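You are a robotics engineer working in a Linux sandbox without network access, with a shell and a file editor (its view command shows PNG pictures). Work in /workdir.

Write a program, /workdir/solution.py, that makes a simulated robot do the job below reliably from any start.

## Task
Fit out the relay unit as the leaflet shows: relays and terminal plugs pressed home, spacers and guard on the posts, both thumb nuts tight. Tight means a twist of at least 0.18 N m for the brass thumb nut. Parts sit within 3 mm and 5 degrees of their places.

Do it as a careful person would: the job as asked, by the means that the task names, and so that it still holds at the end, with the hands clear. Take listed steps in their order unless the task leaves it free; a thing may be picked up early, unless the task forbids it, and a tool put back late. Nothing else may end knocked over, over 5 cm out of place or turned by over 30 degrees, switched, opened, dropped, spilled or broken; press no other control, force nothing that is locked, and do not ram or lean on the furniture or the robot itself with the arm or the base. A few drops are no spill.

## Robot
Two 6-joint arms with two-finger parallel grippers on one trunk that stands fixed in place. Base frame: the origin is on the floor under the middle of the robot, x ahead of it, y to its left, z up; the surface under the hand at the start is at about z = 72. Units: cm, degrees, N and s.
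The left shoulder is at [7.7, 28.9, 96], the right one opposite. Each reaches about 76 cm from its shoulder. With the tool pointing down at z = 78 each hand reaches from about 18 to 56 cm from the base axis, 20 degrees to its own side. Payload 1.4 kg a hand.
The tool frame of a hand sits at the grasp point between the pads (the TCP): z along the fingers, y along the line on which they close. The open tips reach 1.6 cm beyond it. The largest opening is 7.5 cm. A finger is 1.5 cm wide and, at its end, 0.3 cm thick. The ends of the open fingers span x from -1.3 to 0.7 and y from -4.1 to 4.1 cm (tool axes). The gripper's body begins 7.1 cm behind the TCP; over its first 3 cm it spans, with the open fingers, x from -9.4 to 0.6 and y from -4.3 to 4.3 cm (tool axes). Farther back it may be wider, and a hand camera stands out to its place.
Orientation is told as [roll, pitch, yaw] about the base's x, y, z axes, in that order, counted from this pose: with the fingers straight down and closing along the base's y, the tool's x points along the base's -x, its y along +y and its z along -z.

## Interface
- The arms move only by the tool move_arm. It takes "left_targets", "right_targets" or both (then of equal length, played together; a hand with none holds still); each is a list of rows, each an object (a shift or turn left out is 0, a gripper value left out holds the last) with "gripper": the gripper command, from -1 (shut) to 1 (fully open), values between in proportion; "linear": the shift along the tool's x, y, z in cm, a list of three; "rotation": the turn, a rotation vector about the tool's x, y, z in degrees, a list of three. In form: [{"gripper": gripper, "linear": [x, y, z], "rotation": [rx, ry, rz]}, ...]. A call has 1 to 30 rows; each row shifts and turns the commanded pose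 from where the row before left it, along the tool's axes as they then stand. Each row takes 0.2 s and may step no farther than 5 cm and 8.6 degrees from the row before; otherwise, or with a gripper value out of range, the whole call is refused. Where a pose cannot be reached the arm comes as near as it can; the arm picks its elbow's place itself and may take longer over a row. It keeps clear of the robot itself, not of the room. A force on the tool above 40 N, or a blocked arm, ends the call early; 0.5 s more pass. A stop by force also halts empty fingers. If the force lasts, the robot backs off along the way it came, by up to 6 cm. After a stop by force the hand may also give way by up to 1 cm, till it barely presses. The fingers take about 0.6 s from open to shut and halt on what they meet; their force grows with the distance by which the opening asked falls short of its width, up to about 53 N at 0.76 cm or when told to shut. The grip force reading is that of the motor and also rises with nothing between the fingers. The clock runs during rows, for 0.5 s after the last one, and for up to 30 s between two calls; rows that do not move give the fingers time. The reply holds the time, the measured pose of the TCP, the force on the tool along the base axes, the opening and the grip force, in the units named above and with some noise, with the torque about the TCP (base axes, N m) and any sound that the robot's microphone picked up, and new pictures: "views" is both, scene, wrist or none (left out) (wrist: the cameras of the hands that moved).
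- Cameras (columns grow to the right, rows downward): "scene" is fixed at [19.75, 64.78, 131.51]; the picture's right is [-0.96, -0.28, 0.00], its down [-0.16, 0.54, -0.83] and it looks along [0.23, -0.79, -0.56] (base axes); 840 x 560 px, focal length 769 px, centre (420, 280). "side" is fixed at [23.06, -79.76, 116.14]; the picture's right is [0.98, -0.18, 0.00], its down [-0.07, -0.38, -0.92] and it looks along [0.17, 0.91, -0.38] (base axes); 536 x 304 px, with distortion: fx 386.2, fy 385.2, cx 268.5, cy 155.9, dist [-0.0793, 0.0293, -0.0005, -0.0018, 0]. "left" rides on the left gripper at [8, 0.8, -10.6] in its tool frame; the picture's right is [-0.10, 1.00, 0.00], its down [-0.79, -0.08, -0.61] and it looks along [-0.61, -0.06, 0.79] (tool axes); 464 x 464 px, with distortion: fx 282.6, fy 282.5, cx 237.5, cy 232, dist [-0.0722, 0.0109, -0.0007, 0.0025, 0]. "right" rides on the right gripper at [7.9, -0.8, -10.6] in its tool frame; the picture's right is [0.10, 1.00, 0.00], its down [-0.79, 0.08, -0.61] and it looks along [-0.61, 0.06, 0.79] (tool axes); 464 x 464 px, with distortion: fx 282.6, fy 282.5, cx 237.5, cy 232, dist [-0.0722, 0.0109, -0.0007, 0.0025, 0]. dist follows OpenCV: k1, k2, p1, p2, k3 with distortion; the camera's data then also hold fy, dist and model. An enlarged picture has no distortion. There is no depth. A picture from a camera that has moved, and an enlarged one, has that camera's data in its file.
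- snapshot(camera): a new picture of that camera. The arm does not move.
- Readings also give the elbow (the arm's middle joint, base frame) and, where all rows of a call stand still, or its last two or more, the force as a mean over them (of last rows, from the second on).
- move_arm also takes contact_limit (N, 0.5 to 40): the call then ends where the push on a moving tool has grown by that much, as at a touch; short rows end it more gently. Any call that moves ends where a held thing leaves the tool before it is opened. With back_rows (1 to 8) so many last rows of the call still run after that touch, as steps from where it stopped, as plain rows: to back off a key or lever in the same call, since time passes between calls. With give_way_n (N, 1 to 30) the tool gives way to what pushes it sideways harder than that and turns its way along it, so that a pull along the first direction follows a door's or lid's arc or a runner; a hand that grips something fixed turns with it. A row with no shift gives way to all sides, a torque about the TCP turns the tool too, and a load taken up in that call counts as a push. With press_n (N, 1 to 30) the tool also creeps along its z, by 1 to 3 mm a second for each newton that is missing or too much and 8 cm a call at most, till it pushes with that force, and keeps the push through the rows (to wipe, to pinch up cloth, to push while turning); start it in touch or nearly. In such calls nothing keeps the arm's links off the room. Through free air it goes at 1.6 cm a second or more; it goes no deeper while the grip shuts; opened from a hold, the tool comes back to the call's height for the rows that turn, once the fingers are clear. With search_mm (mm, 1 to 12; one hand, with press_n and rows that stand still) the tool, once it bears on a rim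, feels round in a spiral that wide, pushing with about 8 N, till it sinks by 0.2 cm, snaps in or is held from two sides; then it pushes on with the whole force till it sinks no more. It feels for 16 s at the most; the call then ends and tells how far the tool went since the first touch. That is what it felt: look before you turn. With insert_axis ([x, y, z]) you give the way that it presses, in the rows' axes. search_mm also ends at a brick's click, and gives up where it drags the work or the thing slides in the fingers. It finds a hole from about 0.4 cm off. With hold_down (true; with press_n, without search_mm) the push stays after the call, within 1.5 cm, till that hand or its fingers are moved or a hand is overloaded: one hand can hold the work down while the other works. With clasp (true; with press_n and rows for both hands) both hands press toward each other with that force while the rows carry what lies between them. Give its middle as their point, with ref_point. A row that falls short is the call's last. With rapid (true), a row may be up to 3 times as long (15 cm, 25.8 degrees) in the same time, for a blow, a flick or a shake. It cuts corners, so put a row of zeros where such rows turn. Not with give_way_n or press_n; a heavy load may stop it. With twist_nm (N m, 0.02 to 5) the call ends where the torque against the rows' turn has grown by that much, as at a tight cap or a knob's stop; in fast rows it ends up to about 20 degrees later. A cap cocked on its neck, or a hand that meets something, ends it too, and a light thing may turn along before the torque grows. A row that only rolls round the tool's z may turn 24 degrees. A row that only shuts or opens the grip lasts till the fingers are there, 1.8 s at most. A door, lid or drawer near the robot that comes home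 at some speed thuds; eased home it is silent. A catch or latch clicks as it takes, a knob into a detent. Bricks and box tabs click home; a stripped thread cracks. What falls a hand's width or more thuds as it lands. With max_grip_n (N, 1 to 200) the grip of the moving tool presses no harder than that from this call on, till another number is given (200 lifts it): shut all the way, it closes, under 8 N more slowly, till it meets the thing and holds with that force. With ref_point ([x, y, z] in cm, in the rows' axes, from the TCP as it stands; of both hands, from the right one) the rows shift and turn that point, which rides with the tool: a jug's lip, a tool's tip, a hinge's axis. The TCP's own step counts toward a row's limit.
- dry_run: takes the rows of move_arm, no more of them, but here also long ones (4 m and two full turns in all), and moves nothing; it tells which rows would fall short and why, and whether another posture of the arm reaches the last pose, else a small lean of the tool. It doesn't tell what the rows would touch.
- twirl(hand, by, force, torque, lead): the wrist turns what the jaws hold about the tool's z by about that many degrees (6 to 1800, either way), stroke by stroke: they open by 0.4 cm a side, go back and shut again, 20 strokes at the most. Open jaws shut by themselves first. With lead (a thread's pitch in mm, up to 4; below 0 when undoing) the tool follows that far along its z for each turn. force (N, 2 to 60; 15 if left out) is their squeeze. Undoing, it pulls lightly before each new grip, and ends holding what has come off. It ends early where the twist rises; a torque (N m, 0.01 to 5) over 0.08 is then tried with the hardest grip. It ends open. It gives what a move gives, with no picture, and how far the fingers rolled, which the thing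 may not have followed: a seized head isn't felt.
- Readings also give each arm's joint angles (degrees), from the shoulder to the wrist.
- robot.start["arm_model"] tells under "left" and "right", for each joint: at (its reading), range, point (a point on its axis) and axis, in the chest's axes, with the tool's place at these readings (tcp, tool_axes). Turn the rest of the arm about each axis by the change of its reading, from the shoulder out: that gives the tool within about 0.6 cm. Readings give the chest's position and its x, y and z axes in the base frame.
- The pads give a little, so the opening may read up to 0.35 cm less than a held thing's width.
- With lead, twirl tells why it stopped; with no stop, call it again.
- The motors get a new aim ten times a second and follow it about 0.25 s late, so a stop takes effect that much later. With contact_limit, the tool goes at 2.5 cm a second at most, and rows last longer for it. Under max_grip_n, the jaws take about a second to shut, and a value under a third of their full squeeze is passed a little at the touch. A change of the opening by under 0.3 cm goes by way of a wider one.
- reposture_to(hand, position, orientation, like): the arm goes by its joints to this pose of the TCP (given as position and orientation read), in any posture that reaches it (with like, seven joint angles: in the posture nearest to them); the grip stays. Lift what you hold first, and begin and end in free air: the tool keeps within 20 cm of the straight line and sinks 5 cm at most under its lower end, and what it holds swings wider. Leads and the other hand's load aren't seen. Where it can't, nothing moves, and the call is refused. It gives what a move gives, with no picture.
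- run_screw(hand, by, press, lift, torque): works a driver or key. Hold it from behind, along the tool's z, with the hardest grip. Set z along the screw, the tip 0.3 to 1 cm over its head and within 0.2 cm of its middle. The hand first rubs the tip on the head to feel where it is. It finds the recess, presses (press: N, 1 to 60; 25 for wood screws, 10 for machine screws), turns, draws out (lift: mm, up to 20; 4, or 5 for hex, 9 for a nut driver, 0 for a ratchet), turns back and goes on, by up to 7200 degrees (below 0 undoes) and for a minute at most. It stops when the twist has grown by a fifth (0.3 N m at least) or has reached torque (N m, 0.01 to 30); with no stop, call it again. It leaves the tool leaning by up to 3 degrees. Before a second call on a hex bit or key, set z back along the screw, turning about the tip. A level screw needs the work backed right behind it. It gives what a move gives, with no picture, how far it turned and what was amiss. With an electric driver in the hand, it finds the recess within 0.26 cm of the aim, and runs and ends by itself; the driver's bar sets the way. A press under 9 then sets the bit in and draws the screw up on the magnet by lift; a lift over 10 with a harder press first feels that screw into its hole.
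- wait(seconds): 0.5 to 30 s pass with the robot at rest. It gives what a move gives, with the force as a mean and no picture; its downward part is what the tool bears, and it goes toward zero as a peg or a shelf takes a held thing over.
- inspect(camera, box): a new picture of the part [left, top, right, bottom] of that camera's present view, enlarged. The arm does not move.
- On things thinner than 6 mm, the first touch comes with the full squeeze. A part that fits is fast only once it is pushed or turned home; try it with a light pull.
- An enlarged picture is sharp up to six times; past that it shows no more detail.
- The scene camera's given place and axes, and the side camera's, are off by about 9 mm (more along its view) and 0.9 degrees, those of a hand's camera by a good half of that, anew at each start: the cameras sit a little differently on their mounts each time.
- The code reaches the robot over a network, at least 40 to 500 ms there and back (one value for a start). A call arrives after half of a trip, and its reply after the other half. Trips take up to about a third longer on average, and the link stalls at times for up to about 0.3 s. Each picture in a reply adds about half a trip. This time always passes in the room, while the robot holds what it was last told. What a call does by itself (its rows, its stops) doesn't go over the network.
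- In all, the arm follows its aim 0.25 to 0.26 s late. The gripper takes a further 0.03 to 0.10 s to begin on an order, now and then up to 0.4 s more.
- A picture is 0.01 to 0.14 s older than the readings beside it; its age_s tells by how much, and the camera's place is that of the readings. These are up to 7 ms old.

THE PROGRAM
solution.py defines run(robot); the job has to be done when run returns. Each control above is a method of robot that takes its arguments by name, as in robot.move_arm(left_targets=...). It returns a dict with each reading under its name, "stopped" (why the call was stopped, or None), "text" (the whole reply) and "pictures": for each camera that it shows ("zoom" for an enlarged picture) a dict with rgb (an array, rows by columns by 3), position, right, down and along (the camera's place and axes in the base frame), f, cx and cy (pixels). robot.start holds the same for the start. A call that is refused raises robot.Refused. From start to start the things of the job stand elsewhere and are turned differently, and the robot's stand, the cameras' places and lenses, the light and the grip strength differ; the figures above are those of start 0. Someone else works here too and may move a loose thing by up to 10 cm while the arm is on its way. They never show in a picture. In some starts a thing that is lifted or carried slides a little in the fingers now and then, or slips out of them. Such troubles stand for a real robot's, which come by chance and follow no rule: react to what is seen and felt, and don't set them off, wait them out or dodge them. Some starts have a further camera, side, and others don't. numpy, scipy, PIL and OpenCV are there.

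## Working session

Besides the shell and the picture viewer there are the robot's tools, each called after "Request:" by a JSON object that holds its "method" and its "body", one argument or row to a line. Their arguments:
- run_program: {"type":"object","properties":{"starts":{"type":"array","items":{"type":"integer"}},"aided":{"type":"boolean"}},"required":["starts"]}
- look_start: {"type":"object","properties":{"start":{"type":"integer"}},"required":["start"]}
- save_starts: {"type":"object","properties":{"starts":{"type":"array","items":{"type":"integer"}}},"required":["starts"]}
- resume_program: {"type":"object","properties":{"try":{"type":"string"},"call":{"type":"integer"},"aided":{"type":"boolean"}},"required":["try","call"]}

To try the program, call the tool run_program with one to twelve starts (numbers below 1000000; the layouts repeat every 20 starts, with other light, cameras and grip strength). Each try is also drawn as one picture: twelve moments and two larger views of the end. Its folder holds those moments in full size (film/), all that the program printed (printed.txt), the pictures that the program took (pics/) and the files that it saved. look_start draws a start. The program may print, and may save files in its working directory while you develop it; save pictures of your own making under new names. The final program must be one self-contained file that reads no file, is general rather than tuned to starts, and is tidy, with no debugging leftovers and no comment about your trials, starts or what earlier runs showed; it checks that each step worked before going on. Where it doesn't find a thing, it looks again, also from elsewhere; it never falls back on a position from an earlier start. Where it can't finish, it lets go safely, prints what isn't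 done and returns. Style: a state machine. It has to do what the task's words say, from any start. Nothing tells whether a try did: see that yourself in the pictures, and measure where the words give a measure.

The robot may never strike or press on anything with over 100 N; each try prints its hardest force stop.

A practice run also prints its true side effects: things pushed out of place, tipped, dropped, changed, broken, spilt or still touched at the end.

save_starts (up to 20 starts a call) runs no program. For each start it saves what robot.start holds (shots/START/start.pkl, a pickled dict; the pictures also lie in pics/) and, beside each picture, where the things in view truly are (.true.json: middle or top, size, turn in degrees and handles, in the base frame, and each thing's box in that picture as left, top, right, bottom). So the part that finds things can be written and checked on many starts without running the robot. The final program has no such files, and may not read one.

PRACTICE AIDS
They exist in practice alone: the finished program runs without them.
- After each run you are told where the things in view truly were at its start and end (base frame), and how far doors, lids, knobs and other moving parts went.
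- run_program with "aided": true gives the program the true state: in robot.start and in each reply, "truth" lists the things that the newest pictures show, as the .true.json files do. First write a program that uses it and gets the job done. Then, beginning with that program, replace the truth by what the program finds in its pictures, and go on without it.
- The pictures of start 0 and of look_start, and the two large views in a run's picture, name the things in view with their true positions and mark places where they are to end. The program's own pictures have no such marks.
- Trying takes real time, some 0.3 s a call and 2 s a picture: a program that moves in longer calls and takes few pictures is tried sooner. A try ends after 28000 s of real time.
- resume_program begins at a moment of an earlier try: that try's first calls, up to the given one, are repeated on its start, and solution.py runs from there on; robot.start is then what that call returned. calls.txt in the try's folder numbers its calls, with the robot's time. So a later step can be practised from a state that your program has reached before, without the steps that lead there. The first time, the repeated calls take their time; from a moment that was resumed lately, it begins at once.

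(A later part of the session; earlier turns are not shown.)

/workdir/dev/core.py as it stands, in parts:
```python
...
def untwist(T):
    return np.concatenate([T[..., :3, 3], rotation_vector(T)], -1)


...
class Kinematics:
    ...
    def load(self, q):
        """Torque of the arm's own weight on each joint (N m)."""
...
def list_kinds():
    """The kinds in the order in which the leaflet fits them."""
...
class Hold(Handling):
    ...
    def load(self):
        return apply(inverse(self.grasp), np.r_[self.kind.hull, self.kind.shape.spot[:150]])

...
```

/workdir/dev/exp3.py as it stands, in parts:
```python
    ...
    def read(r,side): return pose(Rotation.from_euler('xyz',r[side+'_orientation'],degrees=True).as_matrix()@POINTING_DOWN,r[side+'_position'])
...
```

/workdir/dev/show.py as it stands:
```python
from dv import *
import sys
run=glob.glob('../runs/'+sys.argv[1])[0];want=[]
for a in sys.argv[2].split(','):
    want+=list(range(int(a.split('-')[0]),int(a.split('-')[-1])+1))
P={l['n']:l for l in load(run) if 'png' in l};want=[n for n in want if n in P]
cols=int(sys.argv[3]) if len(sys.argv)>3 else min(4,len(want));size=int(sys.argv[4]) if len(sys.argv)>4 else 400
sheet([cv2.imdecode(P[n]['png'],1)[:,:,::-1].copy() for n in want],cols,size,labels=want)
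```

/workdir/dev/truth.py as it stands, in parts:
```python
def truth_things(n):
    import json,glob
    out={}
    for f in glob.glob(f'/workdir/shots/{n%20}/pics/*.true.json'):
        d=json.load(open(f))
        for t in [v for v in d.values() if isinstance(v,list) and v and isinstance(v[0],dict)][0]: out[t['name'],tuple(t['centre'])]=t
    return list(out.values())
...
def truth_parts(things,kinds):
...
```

View /workdir/view/a.png

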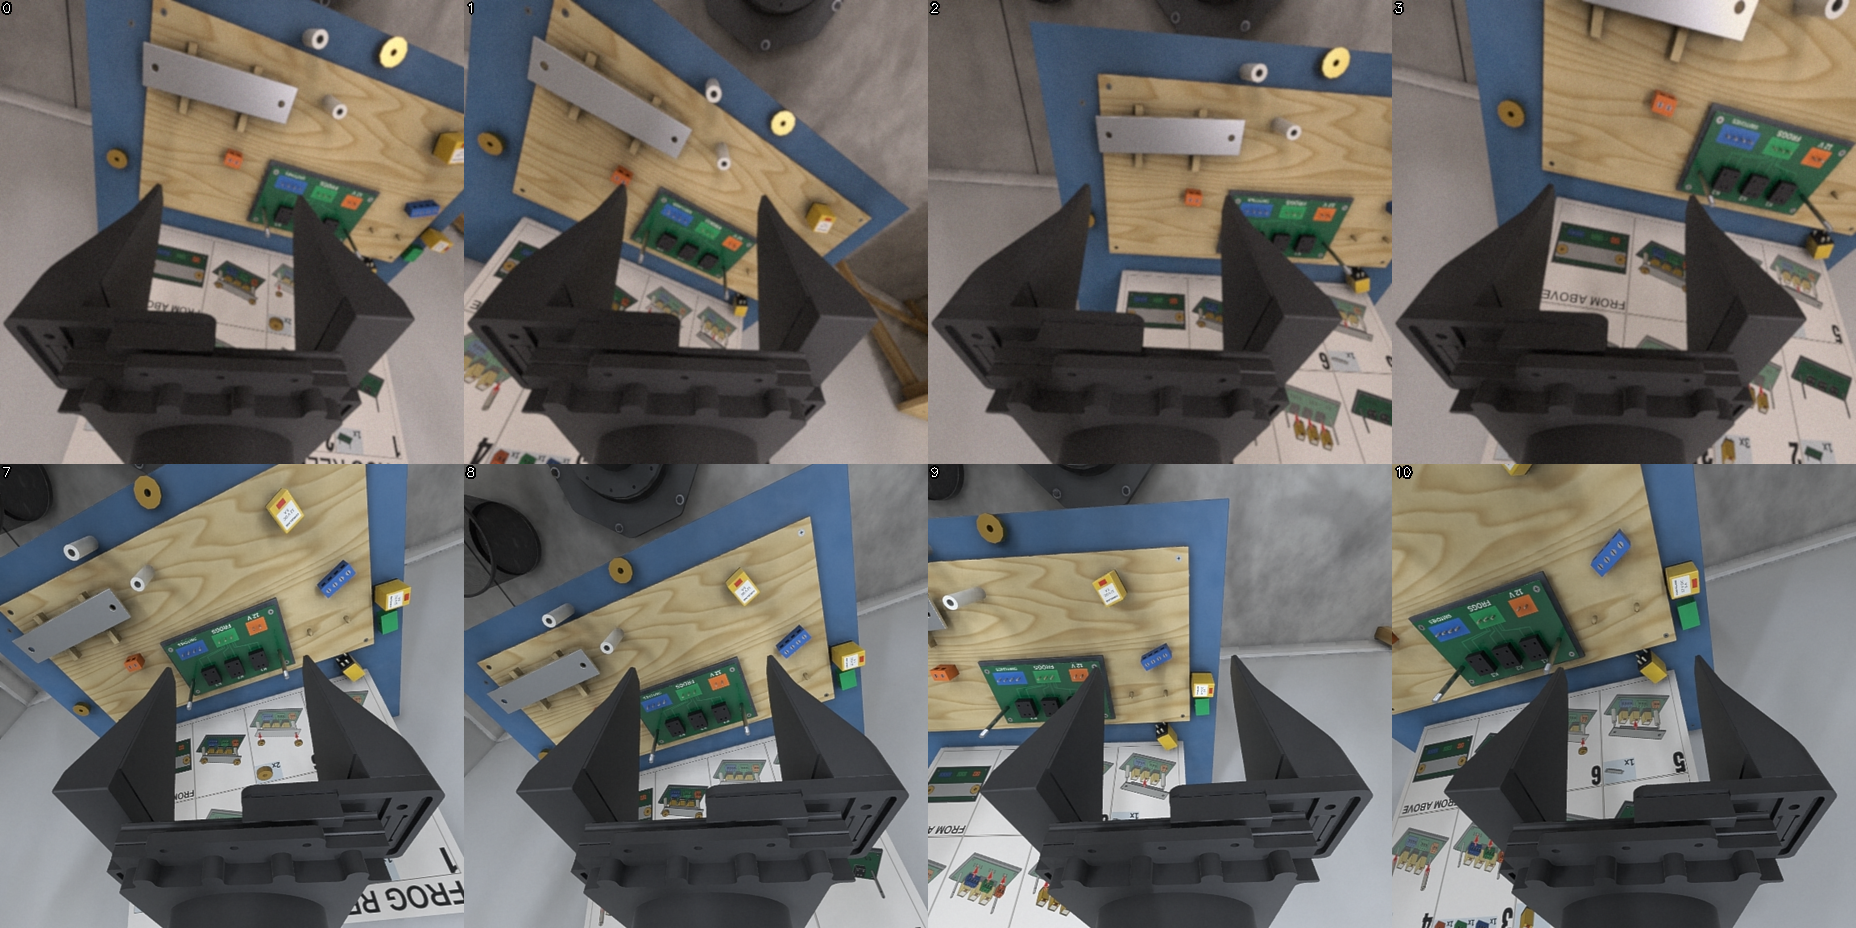

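```bash
cd /workdir; python3 - <<'P'
import re,glob,json,numpy as np
for f in sorted(glob.glob('runs/02[0145]_*/out.txt')):
    n=int(re.search(r'start(\d+)',f).group(1))
    t={}
    for j in glob.glob(f'shots/{n%20}/pics/*.true.json'):
        d=json.load(open(j))
        for o in (d if isinstance(d,list) else d.get('things',d.get('truth',[]))):
            t[o['name']]=o
    l=[x for x in open(f) if x.startswith('leaflet')]
    if not l: continue
    lf,u=t.get('relay unit leaflet'),t.get('relay unit')
    key='middle'
    s=''
    if lf and u:
        d=np.array(lf[key])-np.array(u[key]);s='true mid %s turn %s'%(d.round(1),[v for k,v in lf.items() if 'turn' in k])
    print(n,n%20,l[0].strip(),s)
P
```

```text
Traceback (most recent call last):
  File "<stdin>", line 15, in <module>
KeyError: 'middle'
```

```bash
cd /workdir; head -c 700 shots/9/pics/*scene*.true.json; echo; cat dev/truth.py | head -30; cat dev/rp.py
```

```text
{"time_s": 0.0, "things": [{"name": "white spacer", "centre": [30.2, -4.5, 74.4], "size": [1.4, 1.4, 4.9], "yaw": -147.0, "tilt": 0, "foot_top_z": [72.0, 76.9], "box": [464, 338, 476, 373]}, {"name": "white spacer", "centre": [35.0, 0.0, 75.3], "size": [1.4, 1.4, 4.9], "yaw": 37.0, "tilt": 0, "foot_top_z": [72.9, 77.8], "box": [417, 339, 428, 375]}, {"name": "relay guard", "centre": [36.8, -12.3, 74.6], "size": [16.0, 3.8, 1.1], "yaw": -87.0, "tilt": 0, "foot_top_z": [74.1, 75.2], "box": [417, 284, 487, 344]}, {"name": "yellow relay", "centre": [47.9, 26.3, 74.1], "size": [2.1, 2.7, 4.2], "yaw": 177.0, "tilt": 0, "foot_top_z": [72.0, 76.2], "box": [195, 426, 229, 469]}, {"name": "yellow rela
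def truth_things(n):
    import json,glob
    out={}
    for f in glob.glob(f'/workdir/shots/{n%20}/pics/*.true.json'):
        d=json.load(open(f))
        for t in [v for v in d.values() if isinstance(v,list) and v and isinstance(v[0],dict)][0]: out[t['name'],tuple(t['centre'])]=t
    return list(out.values())
KNAME={'yellow relay':'relay','orange terminal plug':'orange plug','green terminal plug':'green plug','blue terminal plug':'blue plug','white spacer':'spacer','relay guard':'guard','brass thumb nut':'nut'}
def truth_parts(things,kinds):
    U=[t for t in things if t['name']=='relay unit'][0]['centre'];O=np.array([U[0],U[1],73.96]);K={k.name:k for k in kinds};out=[]
    for t in things:
        if t['name'] in KNAME:
            k=K[KNAME[t['name']]];R=rotation(EZ*(t['yaw']+90))@rotation(EY*t['tilt']);c=k.shape.centre
            p=Part(k,pose(R,np.array(t['centre'])-O-R@c));p.tilt=t['tilt'];out.append(p)
    lf=[t for t in things if 'leaflet' in t['name']][0]
    return O,out,pose(p=np.r_[np.array(lf['centre'][:2])-O[:2],TABLE_Z])@turn(EZ,lf['yaw']+90)@shift(x=-6.6)
"offline: restore checkpoints, serve logged pictures"
import sys,os,re,glob,pickle,time
G={'__name__':'sol'};os.makedirs('/tmp/rp',exist_ok=True);here=os.getcwd();src=open('core.py').read()+open('hook.py').read();os.chdir('/tmp/rp');exec(src,G);os.chdir(here)
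globals().update({k:v for k,v in G.items() if not k.startswith('__')})
OUT=[]
G['say']=lambda *a:OUT.append(' '.join(map(str,a)))
def load(run):
    out=[]
    with open(f'{run}/log.pkl','rb') as f:
        while True:
            try: out.append(pickle.load(f))
            except EOFError: return out
def view_of(l):
    v=View(dict(rgb=cv2.imdecode(l['png'],1),f=l['f'],cx=l['c'][0]+.5,cy=l['c'][1]+.5),l['T'],l['grey']);v.n=l['n'];v.obstruct(finger_shape(l['width']),l['tool']);return v
def serve(arm,P,ns):
    ns=list(ns);arm.q,arm.width=P[ns[0]]['q'],P[ns[0]]['width']
    arm.look=lambda *a:view_of(P[ns.pop(0)])
def job_of(run,n):
    job=pickle.load(open(f'{run}/cp{n}.pkl','rb'))[1][0];b=job.bench
    new={k.name:k for k in list_kinds()}
    for k in b.kinds: k.__dict__.update(new[k.name].__dict__)
    b.unit,b.panel,b.fixture=unit_shape(),leaflet_shape(),unit_shape(True)
    for p in b.parts:
        if p.seat is not None: b.mount(p,p.seat)
    return job
def sections(run):
    sec=[]
    for l in open(run+'/out.txt'):
        if l.startswith('## '): sec.append([l.strip(),None,[]])
        elif l.startswith('checkpoint'): sec[-1][1]=int(l.split()[1])
        else: sec[-1][2].append(l.rstrip())
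    return sec
```

```bash
cd /workdir/dev; cat > t26.py <<'P'
from dv import *
import re
exec(open('truth.py').read())
kinds=list_kinds()
for f in sorted(glob.glob('../runs/0[12]*/out.txt')):
    n=int(re.search(r'start(\d+)',f).group(1))
    l=[x for x in open(f) if x.startswith('leaflet')]
    if not l: continue
    O,parts,L=truth_parts(truth_things(n),kinds)
    v=np.array(re.search(r'\[(.*?)\]',l[0]).group(1).split(),float)
    e=v-untwist(L)
    print(f[8:20],n%20,'err',e[[0,1,5]],l[0].strip()[-22:],'   <<<' if abs(e[:2]).max()>0.7 else '')
P
python3 t26.py
```

```text
017_start0/o 0 err [-0.09 -0.10 0.04] 4] sup 0.72 match 0.55 
017_start5/o 5 err [-0.05 -0.03 -0.01] 1] sup 0.74 match 0.51 
019_start121 1 err [-0.07 -0.01 -0.01] 1] sup 0.72 match 0.55 
019_start122 2 err [-0.07 0.01 0.42] 2] sup 0.66 match 0.51 
019_start123 3 err [-0.08 -0.10 -0.20] 0] sup 0.71 match 0.52 
019_start124 4 err [-0.06 -0.07 0.22] 8] sup 0.71 match 0.58 
019_start126 6 err [0.05 -0.49 -0.10] 0] sup 0.59 match 0.35 
019_start128 8 err [-0.11 -0.06 0.24] 4] sup 0.78 match 0.53 
019_start131 11 err [-0.07 0.00 0.05] 5] sup 0.73 match 0.60 
019_start134 14 err [0.00 0.29 0.02] 2] sup 0.68 match 0.61 
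019_start135 15 err [-0.00 -0.17 -0.22] 8] sup 0.77 match 0.43 
019_start138 18 err [-0.08 0.01 -0.41] 1] sup 0.74 match 0.47 
021_start123 3 err [-0.10 -0.87 -0.22] 2] sup 0.66 match 0.48    <<<
021_start124 4 err [-0.05 -0.10 0.30] 0] sup 0.71 match 0.58 
021_start126 6 err [0.04 -0.19 -0.19] 9] sup 0.60 match 0.37 
021_start128 8 err [-0.06 -0.13 0.33] 3] sup 0.71 match 0.50 
021_start131 11 err [-0.09 0.02 0.04] 4] sup 0.69 match 0.61 
021_start134 14 err [-0.03 0.45 -0.00] 0] sup 0.67 match 0.58 
021_start135 15 err [-0.01 -0.21 -0.23] 7] sup 0.72 match 0.42 
021_start138 18 err [-0.08 0.02 -0.43] 3] sup 0.67 match 0.47 
021_start140 0 err [-0.06 -0.01 -0.00] 0] sup 0.80 match 0.58 
021_start149 9 err [-0.06 0.36 0.18] 2] sup 0.61 match 0.40 
021_start150 10 err [-0.04 0.14 0.46] 4] sup 0.63 match 0.53 
021_start152 12 err [-0.05 -0.11 0.18] 2] sup 0.66 match 0.47 
024_start161 1 err [-0.10 0.00 -0.11] 1] sup 0.66 match 0.53 
024_start162 2 err [-0.05 -0.05 0.42] 2] sup 0.74 match 0.60 
024_start165 5 err [-0.10 -0.07 -0.02] 2] sup 0.62 match 0.48 
024_start167 7 err [-0.08 -0.04 0.08] 8] sup 0.73 match 0.53 
024_start168 8 err [-0.07 -0.11 0.44] 4] sup 0.75 match 0.62 
024_start171 11 err [-0.08 -0.05 0.01] 1] sup 0.72 match 0.56 
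024_start173 13 err [0.03 0.05 0.35] 5] sup 0.66 match 0.49 
024_start174 14 err [0.04 0.41 0.10] 0] sup 0.67 match 0.55 
024_start175 15 err [-0.03 -0.20 -0.27] 3] sup 0.67 match 0.42 
024_start176 16 err [-0.04 -0.11 -0.02] 8] sup 0.70 match 0.45 
024_start177 17 err [0.01 0.07 -0.32] 2] sup 0.70 match 0.35 
024_start179 19 err [-0.09 -0.07 -0.38] 8] sup 0.69 match 0.56 
025_start180 0 err [-0.08 0.04 -0.04] 4] sup 0.70 match 0.56 
025_start183 3 err [-0.07 -0.17 -0.23] 3] sup 0.66 match 0.47 
025_start184 4 err [-0.04 -0.08 0.34] 6] sup 0.69 match 0.60 
025_start185 5 err [-0.05 -0.03 0.01] 1] sup 0.68 match 0.48 
025_start186 6 err [0.06 -0.58 -0.11] 1] sup 0.69 match 0.39 
025_start187 7 err [-0.12 -0.01 -0.02] 2] sup 0.65 match 0.55 
025_start189 9 err [-0.02 3.39 0.06] 4] sup 0.48 match 0.38    <<<
025_start190 10 err [-0.06 0.16 0.42] 8] sup 0.71 match 0.58 
025_start191 11 err [-0.09 -0.01 0.05] 5] sup 0.69 match 0.60 
025_start192 12 err [-0.05 -0.13 0.27] 3] sup 0.64 match 0.56 
025_start195 15 err [-0.00 -0.16 -0.19] 1] sup 0.69 match 0.42 
025_start198 18 err [-0.09 -0.00 -0.47] 7] sup 0.64 match 0.45 
```

```bash
cd /workdir; awk 'NR>=335 && NR<=520' runs/025_start185/out.txt | grep -v "^checkpoint" | cut -c1-150 | grep -v "in hand"| head -130
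```

```text
  push 5.80 [0.04 -0.07 5.84 -0.17 0.11 -0.15] F [-0.10 0.10 0.90] M [0.02 0.03 0.02] w 1.29 
  unit [-0.04 -0.16 0.04] [-0.01 0.01 0.11] sup 0.82 match 0.69 seen 1364 pic 143
  measured [0.04 -0.03 5.85 -0.17 0.16 -0.17]
  push 4.55 [0.05 -0.14 4.59 -0.40 -0.21 0.08] F [0.20 -0.30 0.10] M [0.03 0.02 0.00] w 1.29 
  unit [-0.01 -0.10 0.05] [-0.06 -0.00 0.13] sup 0.83 match 0.71 seen 1300 pic 145
  measured [0.08 -0.08 4.60 -0.42 -0.12 0.09]
  push -0.30 [0.13 -0.21 -0.15 -0.46 -0.28 0.12] F [0.20 0.00 1.20] M [0.02 0.03 -0.02] w 1.29 
  unit [-0.05 0.01 0.09] [-0.08 0.10 0.03] sup 0.81 match 0.74 seen 903 pic 147
  measured [0.08 -0.09 -0.08 -0.69 -0.56 0.06]
## CHECK spacer clock 586
  unit [-0.02 0.01 0.03] [-0.08 0.07 -0.01] sup 0.82 match 0.73 seen 1219 pic 149
  seated [0.06 -0.13 -0.12 -0.38 0.10 0.25] sup 0.92 match 0.92 pic 150
## CHOOSE spacer clock 592
## EXAMINE spacer clock 592
examine spacer [151, 152] [3.03 21.03 2.48 178.84 -20.03 -0.37] sup 0.97 match 0.83 lead 1.83
## PICK spacer clock 600
  plan left width 1.4 total 2.7 tool [-3.39 -29.64 -12.48] at [3.02 21.03 0.03]
  pick fit [-0.09 0.00 -0.02 -0.16 0.07 0.85] sup 0.89 match 0.89 pic 153
  at grasp [0.17 -0.03 0.04 0.18 -0.02 0.01]
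  closed 1.32 1.424
## ROUTE spacer clock 616
  route True [1.80 -6.80 0.00 0.00 0.00 0.00] tool [3.78 -29.80 14.74]
## INSERT spacer clock 619
  unit [-0.14 -0.06 -0.07] [0.04 -0.07 0.04] sup 0.86 match 0.61 seen 808 pic 155
  measured [-0.30 -0.24 9.40 -0.29 -0.01 -0.43]
  unit [-0.18 -0.12 -0.09] [0.02 -0.09 0.07] sup 0.84 match 0.65 seen 1102 pic 157
  measured [0.03 -0.04 7.34 -0.20 0.08 -14.86]
 peck [0.00 0.00]
  unit [-0.67 0.27 -0.32] [-0.03 -0.14 0.07] sup 0.74 match 0.49 seen 1174 pic 159
  measured [-0.88 0.78 6.70 0.14 0.25 0.19]
  push 5.80 [-0.43 0.43 5.83 -0.05 -0.35 0.09] F [0.30 -0.40 2.80] M [-0.08 0.12 0.01] w 1.32 
  unit [0.37 -0.38 0.15] [0.08 0.03 -0.21] sup 0.87 match 0.50 seen 1139 pic 161
  measured [0.63 -0.22 6.30 -0.19 -0.55 0.42]
 peck [0.00 0.00]
  unit [-0.40 0.17 -0.15] [0.02 -0.25 -0.06] sup 0.89 match 0.54 seen 1158 pic 163
  measured [-1.04 0.62 6.63 0.20 0.70 -0.13]
  push 5.80 [-0.37 0.26 6.17 -0.07 0.04 -0.18] F [-2.00 2.50 0.30] M [-0.02 -0.01 0.02] w 1.32 
  unit [-0.02 -0.31 -0.00] [0.04 -0.13 -0.03] sup 0.89 match 0.58 seen 1143 pic 165
  measured [0.01 -0.22 6.32 -0.11 -0.09 -0.22]
 peck [0.00 0.00]
  unit [-0.61 -0.02 -0.35] [-0.24 -0.22 0.28] sup 0.79 match 0.50 seen 1146 pic 167
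  measured [-0.35 0.08 7.67 -0.67 -1.22 -0.22]
  push 5.80 [-0.17 0.16 6.11 -0.54 -0.77 -0.12] F [-0.60 0.40 1.30] M [-0.07 -0.03 -0.02] w 1.32 
  unit [-0.46 0.10 -0.09] [0.14 -0.13 0.03] sup 0.86 match 0.62 seen 1157 pic 169
  measured [-0.01 0.26 6.37 -0.96 -0.82 0.18]
 peck [0.00 0.00]
  unit [-0.33 0.25 -0.11] [0.02 -0.17 -0.18] sup 0.85 match 0.63 seen 1464 pic 171
  measured [-0.53 0.77 6.90 -0.05 0.03 0.17]
  push 5.80 [-0.23 0.21 6.35 -0.41 -0.79 0.12] F [0.20 0.10 2.00] M [-0.02 0.09 -0.03] w 1.32 
  unit [-0.32 0.26 -0.12] [0.02 -0.18 -0.17] sup 0.87 match 0.63 seen 1408 pic 173
  measured [-0.22 0.22 6.33 -0.41 -0.76 0.11]
 peck [0.00 0.00]
  unit [-0.40 0.14 -0.19] [0.01 -0.24 -0.05] sup 0.88 match 0.63 seen 1195 pic 175
  measured [-0.70 0.45 6.96 0.07 -0.15 0.01]
  push 5.80 [-0.56 0.15 5.91 -0.25 -0.26 -0.30] F [4.50 -4.60 -1.90] M [-0.09 0.04 0.02] w 1.32 
  unit [0.03 -0.04 -0.54] [-0.27 -0.19 -0.11] sup 0.64 match 0.52 seen 1255 pic 177
  measured [-1.15 0.43 5.56 0.04 -0.37 -0.34]
 peck [0.00 0.00]
  unit [0.48 -0.47 0.01] [0.20 0.14 -0.23] sup 0.69 match 0.56 seen 1041 pic 179
  measured [-0.76 0.66 7.09 -0.32 -0.36 0.25]
  push 5.80 [-0.72 0.53 6.24 -0.23 -0.18 0.15] F [0.50 -0.40 1.40] M [0.02 0.06 0.01] w 1.32 
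  unit [0.66 -0.35 -0.12] [-0.02 -0.15 -0.05] sup 0.87 match 0.62 seen 1534 pic 181
  measured [-0.56 0.66 6.11 -0.05 0.14 -0.06]
 peck [0.00 0.00]
  unit [0.61 -0.20 -0.05] [0.17 0.14 -0.08] sup 0.84 match 0.62 seen 1340 pic 183
  measured [-0.67 0.62 7.28 -0.37 -0.24 -0.09]
  push 5.80 [-0.77 0.60 5.72 -0.02 -0.12 -0.07] F [-0.40 1.90 0.40] M [0.00 0.03 0.01] w 1.32 
  unit [0.74 -0.26 -0.13] [-0.01 -0.19 -0.11] sup 0.86 match 0.62 seen 1491 pic 185
  measured [-0.66 0.55 5.65 0.11 0.18 -0.16]
 peck [0.00 0.00]
  unit [0.48 -0.06 -0.19] [0.06 -0.04 -0.06] sup 0.85 match 0.60 seen 1232 pic 187
  measured [-1.09 0.80 6.44 0.36 0.28 0.34]
  push 5.80 [-0.81 0.72 5.93 0.10 0.07 -0.08] F [-0.70 1.40 0.80] M [0.01 0.00 0.03] w 1.32 
  unit [0.53 -0.29 -0.05] [0.14 0.04 -0.02] sup 0.88 match 0.62 seen 1159 pic 189
  measured [-0.75 0.48 6.07 -0.04 -0.01 -0.24]
 peck [0.00 0.00]
  unit [0.56 -0.32 -0.04] [0.19 0.10 -0.04] sup 0.83 match 0.62 seen 1428 pic 191
  measured [-0.95 0.72 6.70 -0.01 -0.11 0.19]
  push 5.80 [-0.76 0.64 5.73 -0.03 0.09 -0.18] F [-1.70 2.00 0.40] M [0.06 0.00 0.03] w 1.32 
  unit [0.67 -0.42 -0.09] [0.00 -0.18 0.06] sup 0.86 match 0.62 seen 1450 pic 193
  measured [-0.67 0.54 5.69 0.10 0.32 -0.38]
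 peck [0.00 0.00]
  unit [0.65 -0.38 -0.15] [-0.04 -0.16 0.02] sup 0.86 match 0.63 seen 1442 pic 195
  measured [-0.86 0.80 6.53 0.29 0.33 0.04]
  push 5.80 [-0.28 0.23 6.31 -0.40 -0.60 -0.02] F [-1.70 2.10 0.50] M [-0.04 -0.02 0.02] w 1.32 
  unit [0.57 -0.30 -0.03] [0.21 0.10 -0.01] sup 0.87 match 0.64 seen 1187 pic 197
  measured [-0.35 0.30 6.43 -0.64 -0.82 -0.01]
SETBACK Setback('the spacer did not go onto its seat')
## RECOVER spacer clock 768
## CHOOSE spacer clock 789
## EXAMINE spacer clock 789
examine spacer [199, 200] [-14.55 3.38 -1.41 -0.03 -0.14 -111.89] sup 0.90 match 0.89 lead 1.82
## PICK spacer clock 795
  plan right width 1.4 total 2.0 tool [0.00 -20.00 0.00] at [-14.55 3.38 1.39]
  pick fit [-0.05 0.11 -0.27 -0.01 -0.19 -1.34] sup 0.96 match 0.85 pic 201
  at grasp [-0.00 0.06 -0.06 0.13 0.11 0.01]
  closed 1.32 1.424
## ROUTE spacer clock 820
  route True [2.82 -7.25 0.00 0.00 0.00 -0.11] tool [8.51 -18.89 44.12]
## INSERT spacer clock 823
  unit [-0.04 -0.01 0.14] [-0.06 0.21 0.08] sup 0.89 match 0.44 seen 966 pic 203
  measured [0.98 -0.45 9.12 0.08 0.03 -0.75]
  unit [-0.08 -0.10 0.02] [0.00 0.03 0.03] sup 0.87 match 0.63 seen 1107 pic 205
  measured [0.01 -0.10 7.46 0.07 0.16 -15.07]
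 peck [0.00 0.00]
  unit [-0.18 -0.03 0.05] [-0.01 0.10 0.02] sup 0.87 match 0.61 seen 1310 pic 207
  measured [0.01 0.08 7.27 0.32 -0.21 0.09]
  push 5.80 [0.11 -0.02 5.93 -0.04 -0.24 -0.07] F [0.90 0.00 1.10] M [-0.01 0.02 0.00] w 1.32 
  unit [-0.21 0.03 0.07] [-0.05 0.08 -0.08] sup 0.87 match 0.65 seen 1350 pic 209
  measured [0.08 0.03 5.95 0.00 -0.14 0.00]
  push 4.55 [0.09 0.03 5.11 0.10 -0.19 0.10] F [0.70 1.40 2.60] M [-0.02 0.05 0.00] w 1.32 
  unit [-0.20 0.04 0.08] [-0.04 0.09 -0.02] sup 0.86 match 0.66 seen 1355 pic 211
  measured [0.09 0.05 5.12 0.11 -0.12 0.03]
  push -0.30 [0.09 0.15 -0.14 0.20 -0.19 0.03] F [-0.10 0.00 2.10] M [-0.01 0.05 0.00] w 1.32 
  unit [-0.21 -0.01 0.09] [0.05 0.10 -0.03] sup 0.87 match 0.70 seen 958 pic 213
  measured [0.06 0.09 -0.13 0.17 -0.22 0.19]
## CHECK spacer clock 850
  unit [-0.26 0.11 0.07] [-0.02 0.13 -0.14] sup 0.85 match 0.70 seen 1143 pic 215
  seated [0.07 0.08 -0.15 0.14 0.19 -0.19] sup 0.98 match 0.89 pic 216
## CHOOSE spacer clock 856
## EXAMINE guard clock 856
examine guard [217, 218] [-10.53 -13.53 0.53 0.02 0.13 -175.37] sup 0.91 match 0.93 lead 0.45
## PICK guard clock 865
  plan right width 3.8 total 8.0 tool [0.06 -0.08 94.63] at [-10.53 -13.53 0.34]
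  pick fit [-0.39 0.00 0.22 0.00 0.06 -0.11] sup 0.98 match 0.93 pic 219
  at grasp [0.01 -0.02 -0.02 -0.25 0.11 -0.18]
  closed 3.75 3.76
## ROUTE guard clock 880
  route False [-14.17 -4.86 -0.32 0.00 0.00 60.00] tool [0.12 0.36 -29.98]
## PUT_DOWN guard clock 882
```

```bash
cd /workdir/dev; python3 - <<'P'
from dv import *
run='../runs/025_start185'
L=load(run)
on=False
for l in L:
    if l.get('kind')=='pic' and l['n']==154: on=True
    if l.get('kind')=='pic' and l['n']==175: break
    if on and l.get('kind')=='pic' and l['n']%2: print('pic',l['n'])
    if on and l.get('kind')=='move':
        print('  t%.0f'%l['clock'],len(l['rows']),'goal',l['goal'].round(1),'miss',(l['q']-l['goal']).round(2),'F',l['F'],'M',l['M'],l['ok'])
P
python3 show.py 025_start185 155,157,159,161,163,165 3 464
```

```text
  t624 19 goal [-40.00 28.80 22.50 -9.40 24.90 -55.00] miss [-0.21 0.63 0.37 -0.01 -0.15 0.09] F [2.7, -3.8, 0.1] M [0.04, 0.07, -0.04] True
pic 155
  t626 5 goal [-39.90 29.10 26.30 -12.90 25.00 -54.90] miss [0.12 0.10 0.73 -0.76 -0.19 0.04] F [7.1, -6.7, 1.1] M [0.06, 0.09, -0.02] True
pic 157
  t629 5 goal [-40.50 14.10 -3.00 8.60 29.00 -71.50] miss [0.20 2.48 3.04 -2.44 -0.06 0.47] F [-1.4, 0.6, 1.7] M [-0.07, -0.01, -0.05] True
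  t631 5 goal [-40.60 14.00 -2.70 8.20 29.00 -71.50] miss [0.05 2.81 5.74 -2.64 0.05 -0.11] F [-4.0, 2.8, 1.3] M [-0.07, 0.01, -0.01] True
pic 159
  t634 7 goal [-40.60 12.60 -5.40 9.30 29.10 -71.50] miss [0.01 2.08 5.34 -2.48 -0.00 -0.15] F [-1.6, 1.2, -0.4] M [-0.06, 0.02, -0.05] True
  t638 14 goal [-40.60 12.10 -4.20 7.60 29.10 -71.50] miss [-0.01 3.28 6.29 -3.29 0.20 -0.08] F [0.3, -0.4, 2.8] M [-0.08, 0.12, 0.01] True
pic 161
  t640 1 goal [-40.60 15.30 2.10 4.30 29.30 -71.60] miss [-0.01 -0.83 -0.18 0.78 0.22 -0.10] F [2.4, -0.5, -0.3] M [0.05, 0.09, 0.01] True
  t641 4 goal [-40.60 13.60 -2.00 8.20 29.50 -71.70] miss [-0.16 3.51 7.24 -4.48 0.62 -0.14] F [-2.5, 1.6, 2.1] M [-0.02, -0.09, 0.03] True
  t643 6 goal [-40.70 19.10 7.30 3.30 29.00 -71.30] miss [0.09 -1.85 -3.53 2.45 -0.11 0.07] F [2.3, -2.6, -1.9] M [0.12, -0.04, 0.04] True
  t644 3 goal [-40.70 19.80 9.20 2.10 29.00 -71.30] miss [-0.07 0.42 1.04 -0.13 -0.10 -0.11] F [-2.4, 1.9, -1.2] M [-0.03, -0.02, 0.02] True
pic 163
  t647 7 goal [-40.70 13.20 -3.90 8.40 29.20 -71.40] miss [-0.04 4.41 9.17 -4.71 -0.17 0.07] F [-3.3, 2.9, -0.5] M [-0.05, -0.06, -0.02] True
  t651 13 goal [-40.70 12.70 -2.70 6.70 29.20 -71.40] miss [-0.00 2.27 3.55 -1.38 -0.11 0.18] F [-2.0, 2.5, 0.3] M [-0.02, -0.01, 0.02] True
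pic 165
  t653 1 goal [-40.70 14.90 0.90 5.30 29.10 -71.20] miss [-0.10 0.38 2.40 -0.12 -0.05 -0.12] F [4.0, -3.4, -0.8] M [0.05, 0.09, -0.04] True
  t654 4 goal [-40.80 13.80 -2.00 8.90 29.10 -71.40] miss [-0.04 5.16 12.07 -6.08 0.07 0.09] F [-3.3, 2.4, -2.0] M [0.0, -0.03, -0.01] True
  t656 5 goal [-40.60 14.70 -1.90 8.00 29.20 -71.30] miss [-0.03 3.19 7.07 -2.67 0.06 -0.24] F [2.8, -3.3, -2.5] M [0.04, 0.05, 0.04] True
  t657 4 goal [-40.60 14.50 -1.60 7.50 29.20 -71.30] miss [-0.04 3.51 5.03 -3.02 0.10 -0.23] F [-3.1, 2.5, 0.9] M [-0.08, -0.07, -0.01] True
pic 167
  t660 5 goal [-40.30 13.20 -4.30 8.80 29.00 -71.50] miss [0.02 3.91 9.09 -4.61 0.01 0.15] F [4.9, -4.4, -2.0] M [0.03, 0.03, 0.04] True
  t664 12 goal [-40.30 12.70 -3.10 7.10 29.00 -71.50] miss [-0.00 5.97 11.27 -6.34 0.05 0.14] F [-0.6, 0.4, 1.3] M [-0.07, -0.03, -0.02] True
pic 169
  t665 1 goal [-40.40 18.70 8.20 0.80 29.10 -71.40] miss [0.01 0.92 1.70 -0.79 -0.00 0.02] F [1.3, -1.3, -0.5] M [-0.03, 0.0, 0.04] True
  t667 5 goal [-40.30 15.20 -1.20 6.70 29.00 -71.40] miss [0.11 3.11 7.13 -3.64 -0.10 0.16] F [1.8, -1.7, -0.6] M [0.0, 0.0, -0.01] True
  t669 5 goal [-40.60 13.10 -4.80 9.50 29.30 -71.40] miss [0.07 6.66 14.03 -7.33 -0.13 0.17] F [1.3, -0.3, -0.3] M [-0.04, 0.01, -0.05] True
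  t671 6 goal [-40.60 13.00 -4.50 9.10 29.30 -71.40] miss [0.10 6.72 13.45 -6.97 -0.11 0.15] F [0.3, -0.2, 0.9] M [0.0, 0.07, -0.02] True
pic 171
  t674 6 goal [-40.80 13.10 -3.90 8.50 29.20 -71.40] miss [0.09 6.08 11.72 -5.83 -0.11 -0.00] F [1.3, -0.6, 1.1] M [0.02, 0.06, -0.02] True
  t677 15 goal [-40.80 12.60 -2.70 6.80 29.20 -71.40] miss [-0.06 6.33 11.49 -5.97 0.22 -0.16] F [0.2, 0.1, 2.0] M [-0.02, 0.09, -0.03] True
pic 173
  t679 2 goal [-40.90 18.90 8.70 0.80 29.50 -71.60] miss [-0.11 2.59 4.96 -2.69 0.23 -0.02] F [-0.6, -0.4, -0.5] M [-0.06, -0.01, -0.03] True
  t681 5 goal [-41.00 19.80 8.00 2.10 29.70 -71.60] miss [-0.07 1.91 3.49 -1.78 -0.05 0.03] F [-2.2, 2.2, -1.2] M [-0.02, 0.01, -0.05] True
  t683 5 goal [-40.80 13.40 -4.40 9.20 29.30 -71.40] miss [-0.05 7.93 17.71 -9.25 0.29 -0.21] F [-2.3, 1.0, -1.2] M [0.0, -0.03, 0.06] True
  t685 6 goal [-40.80 13.20 -4.10 8.80 29.30 -71.40] miss [-0.04 5.64 11.10 -5.46 0.24 -0.19] F [0.5, -1.4, 0.3] M [0.06, 0.0, 0.01] True
```

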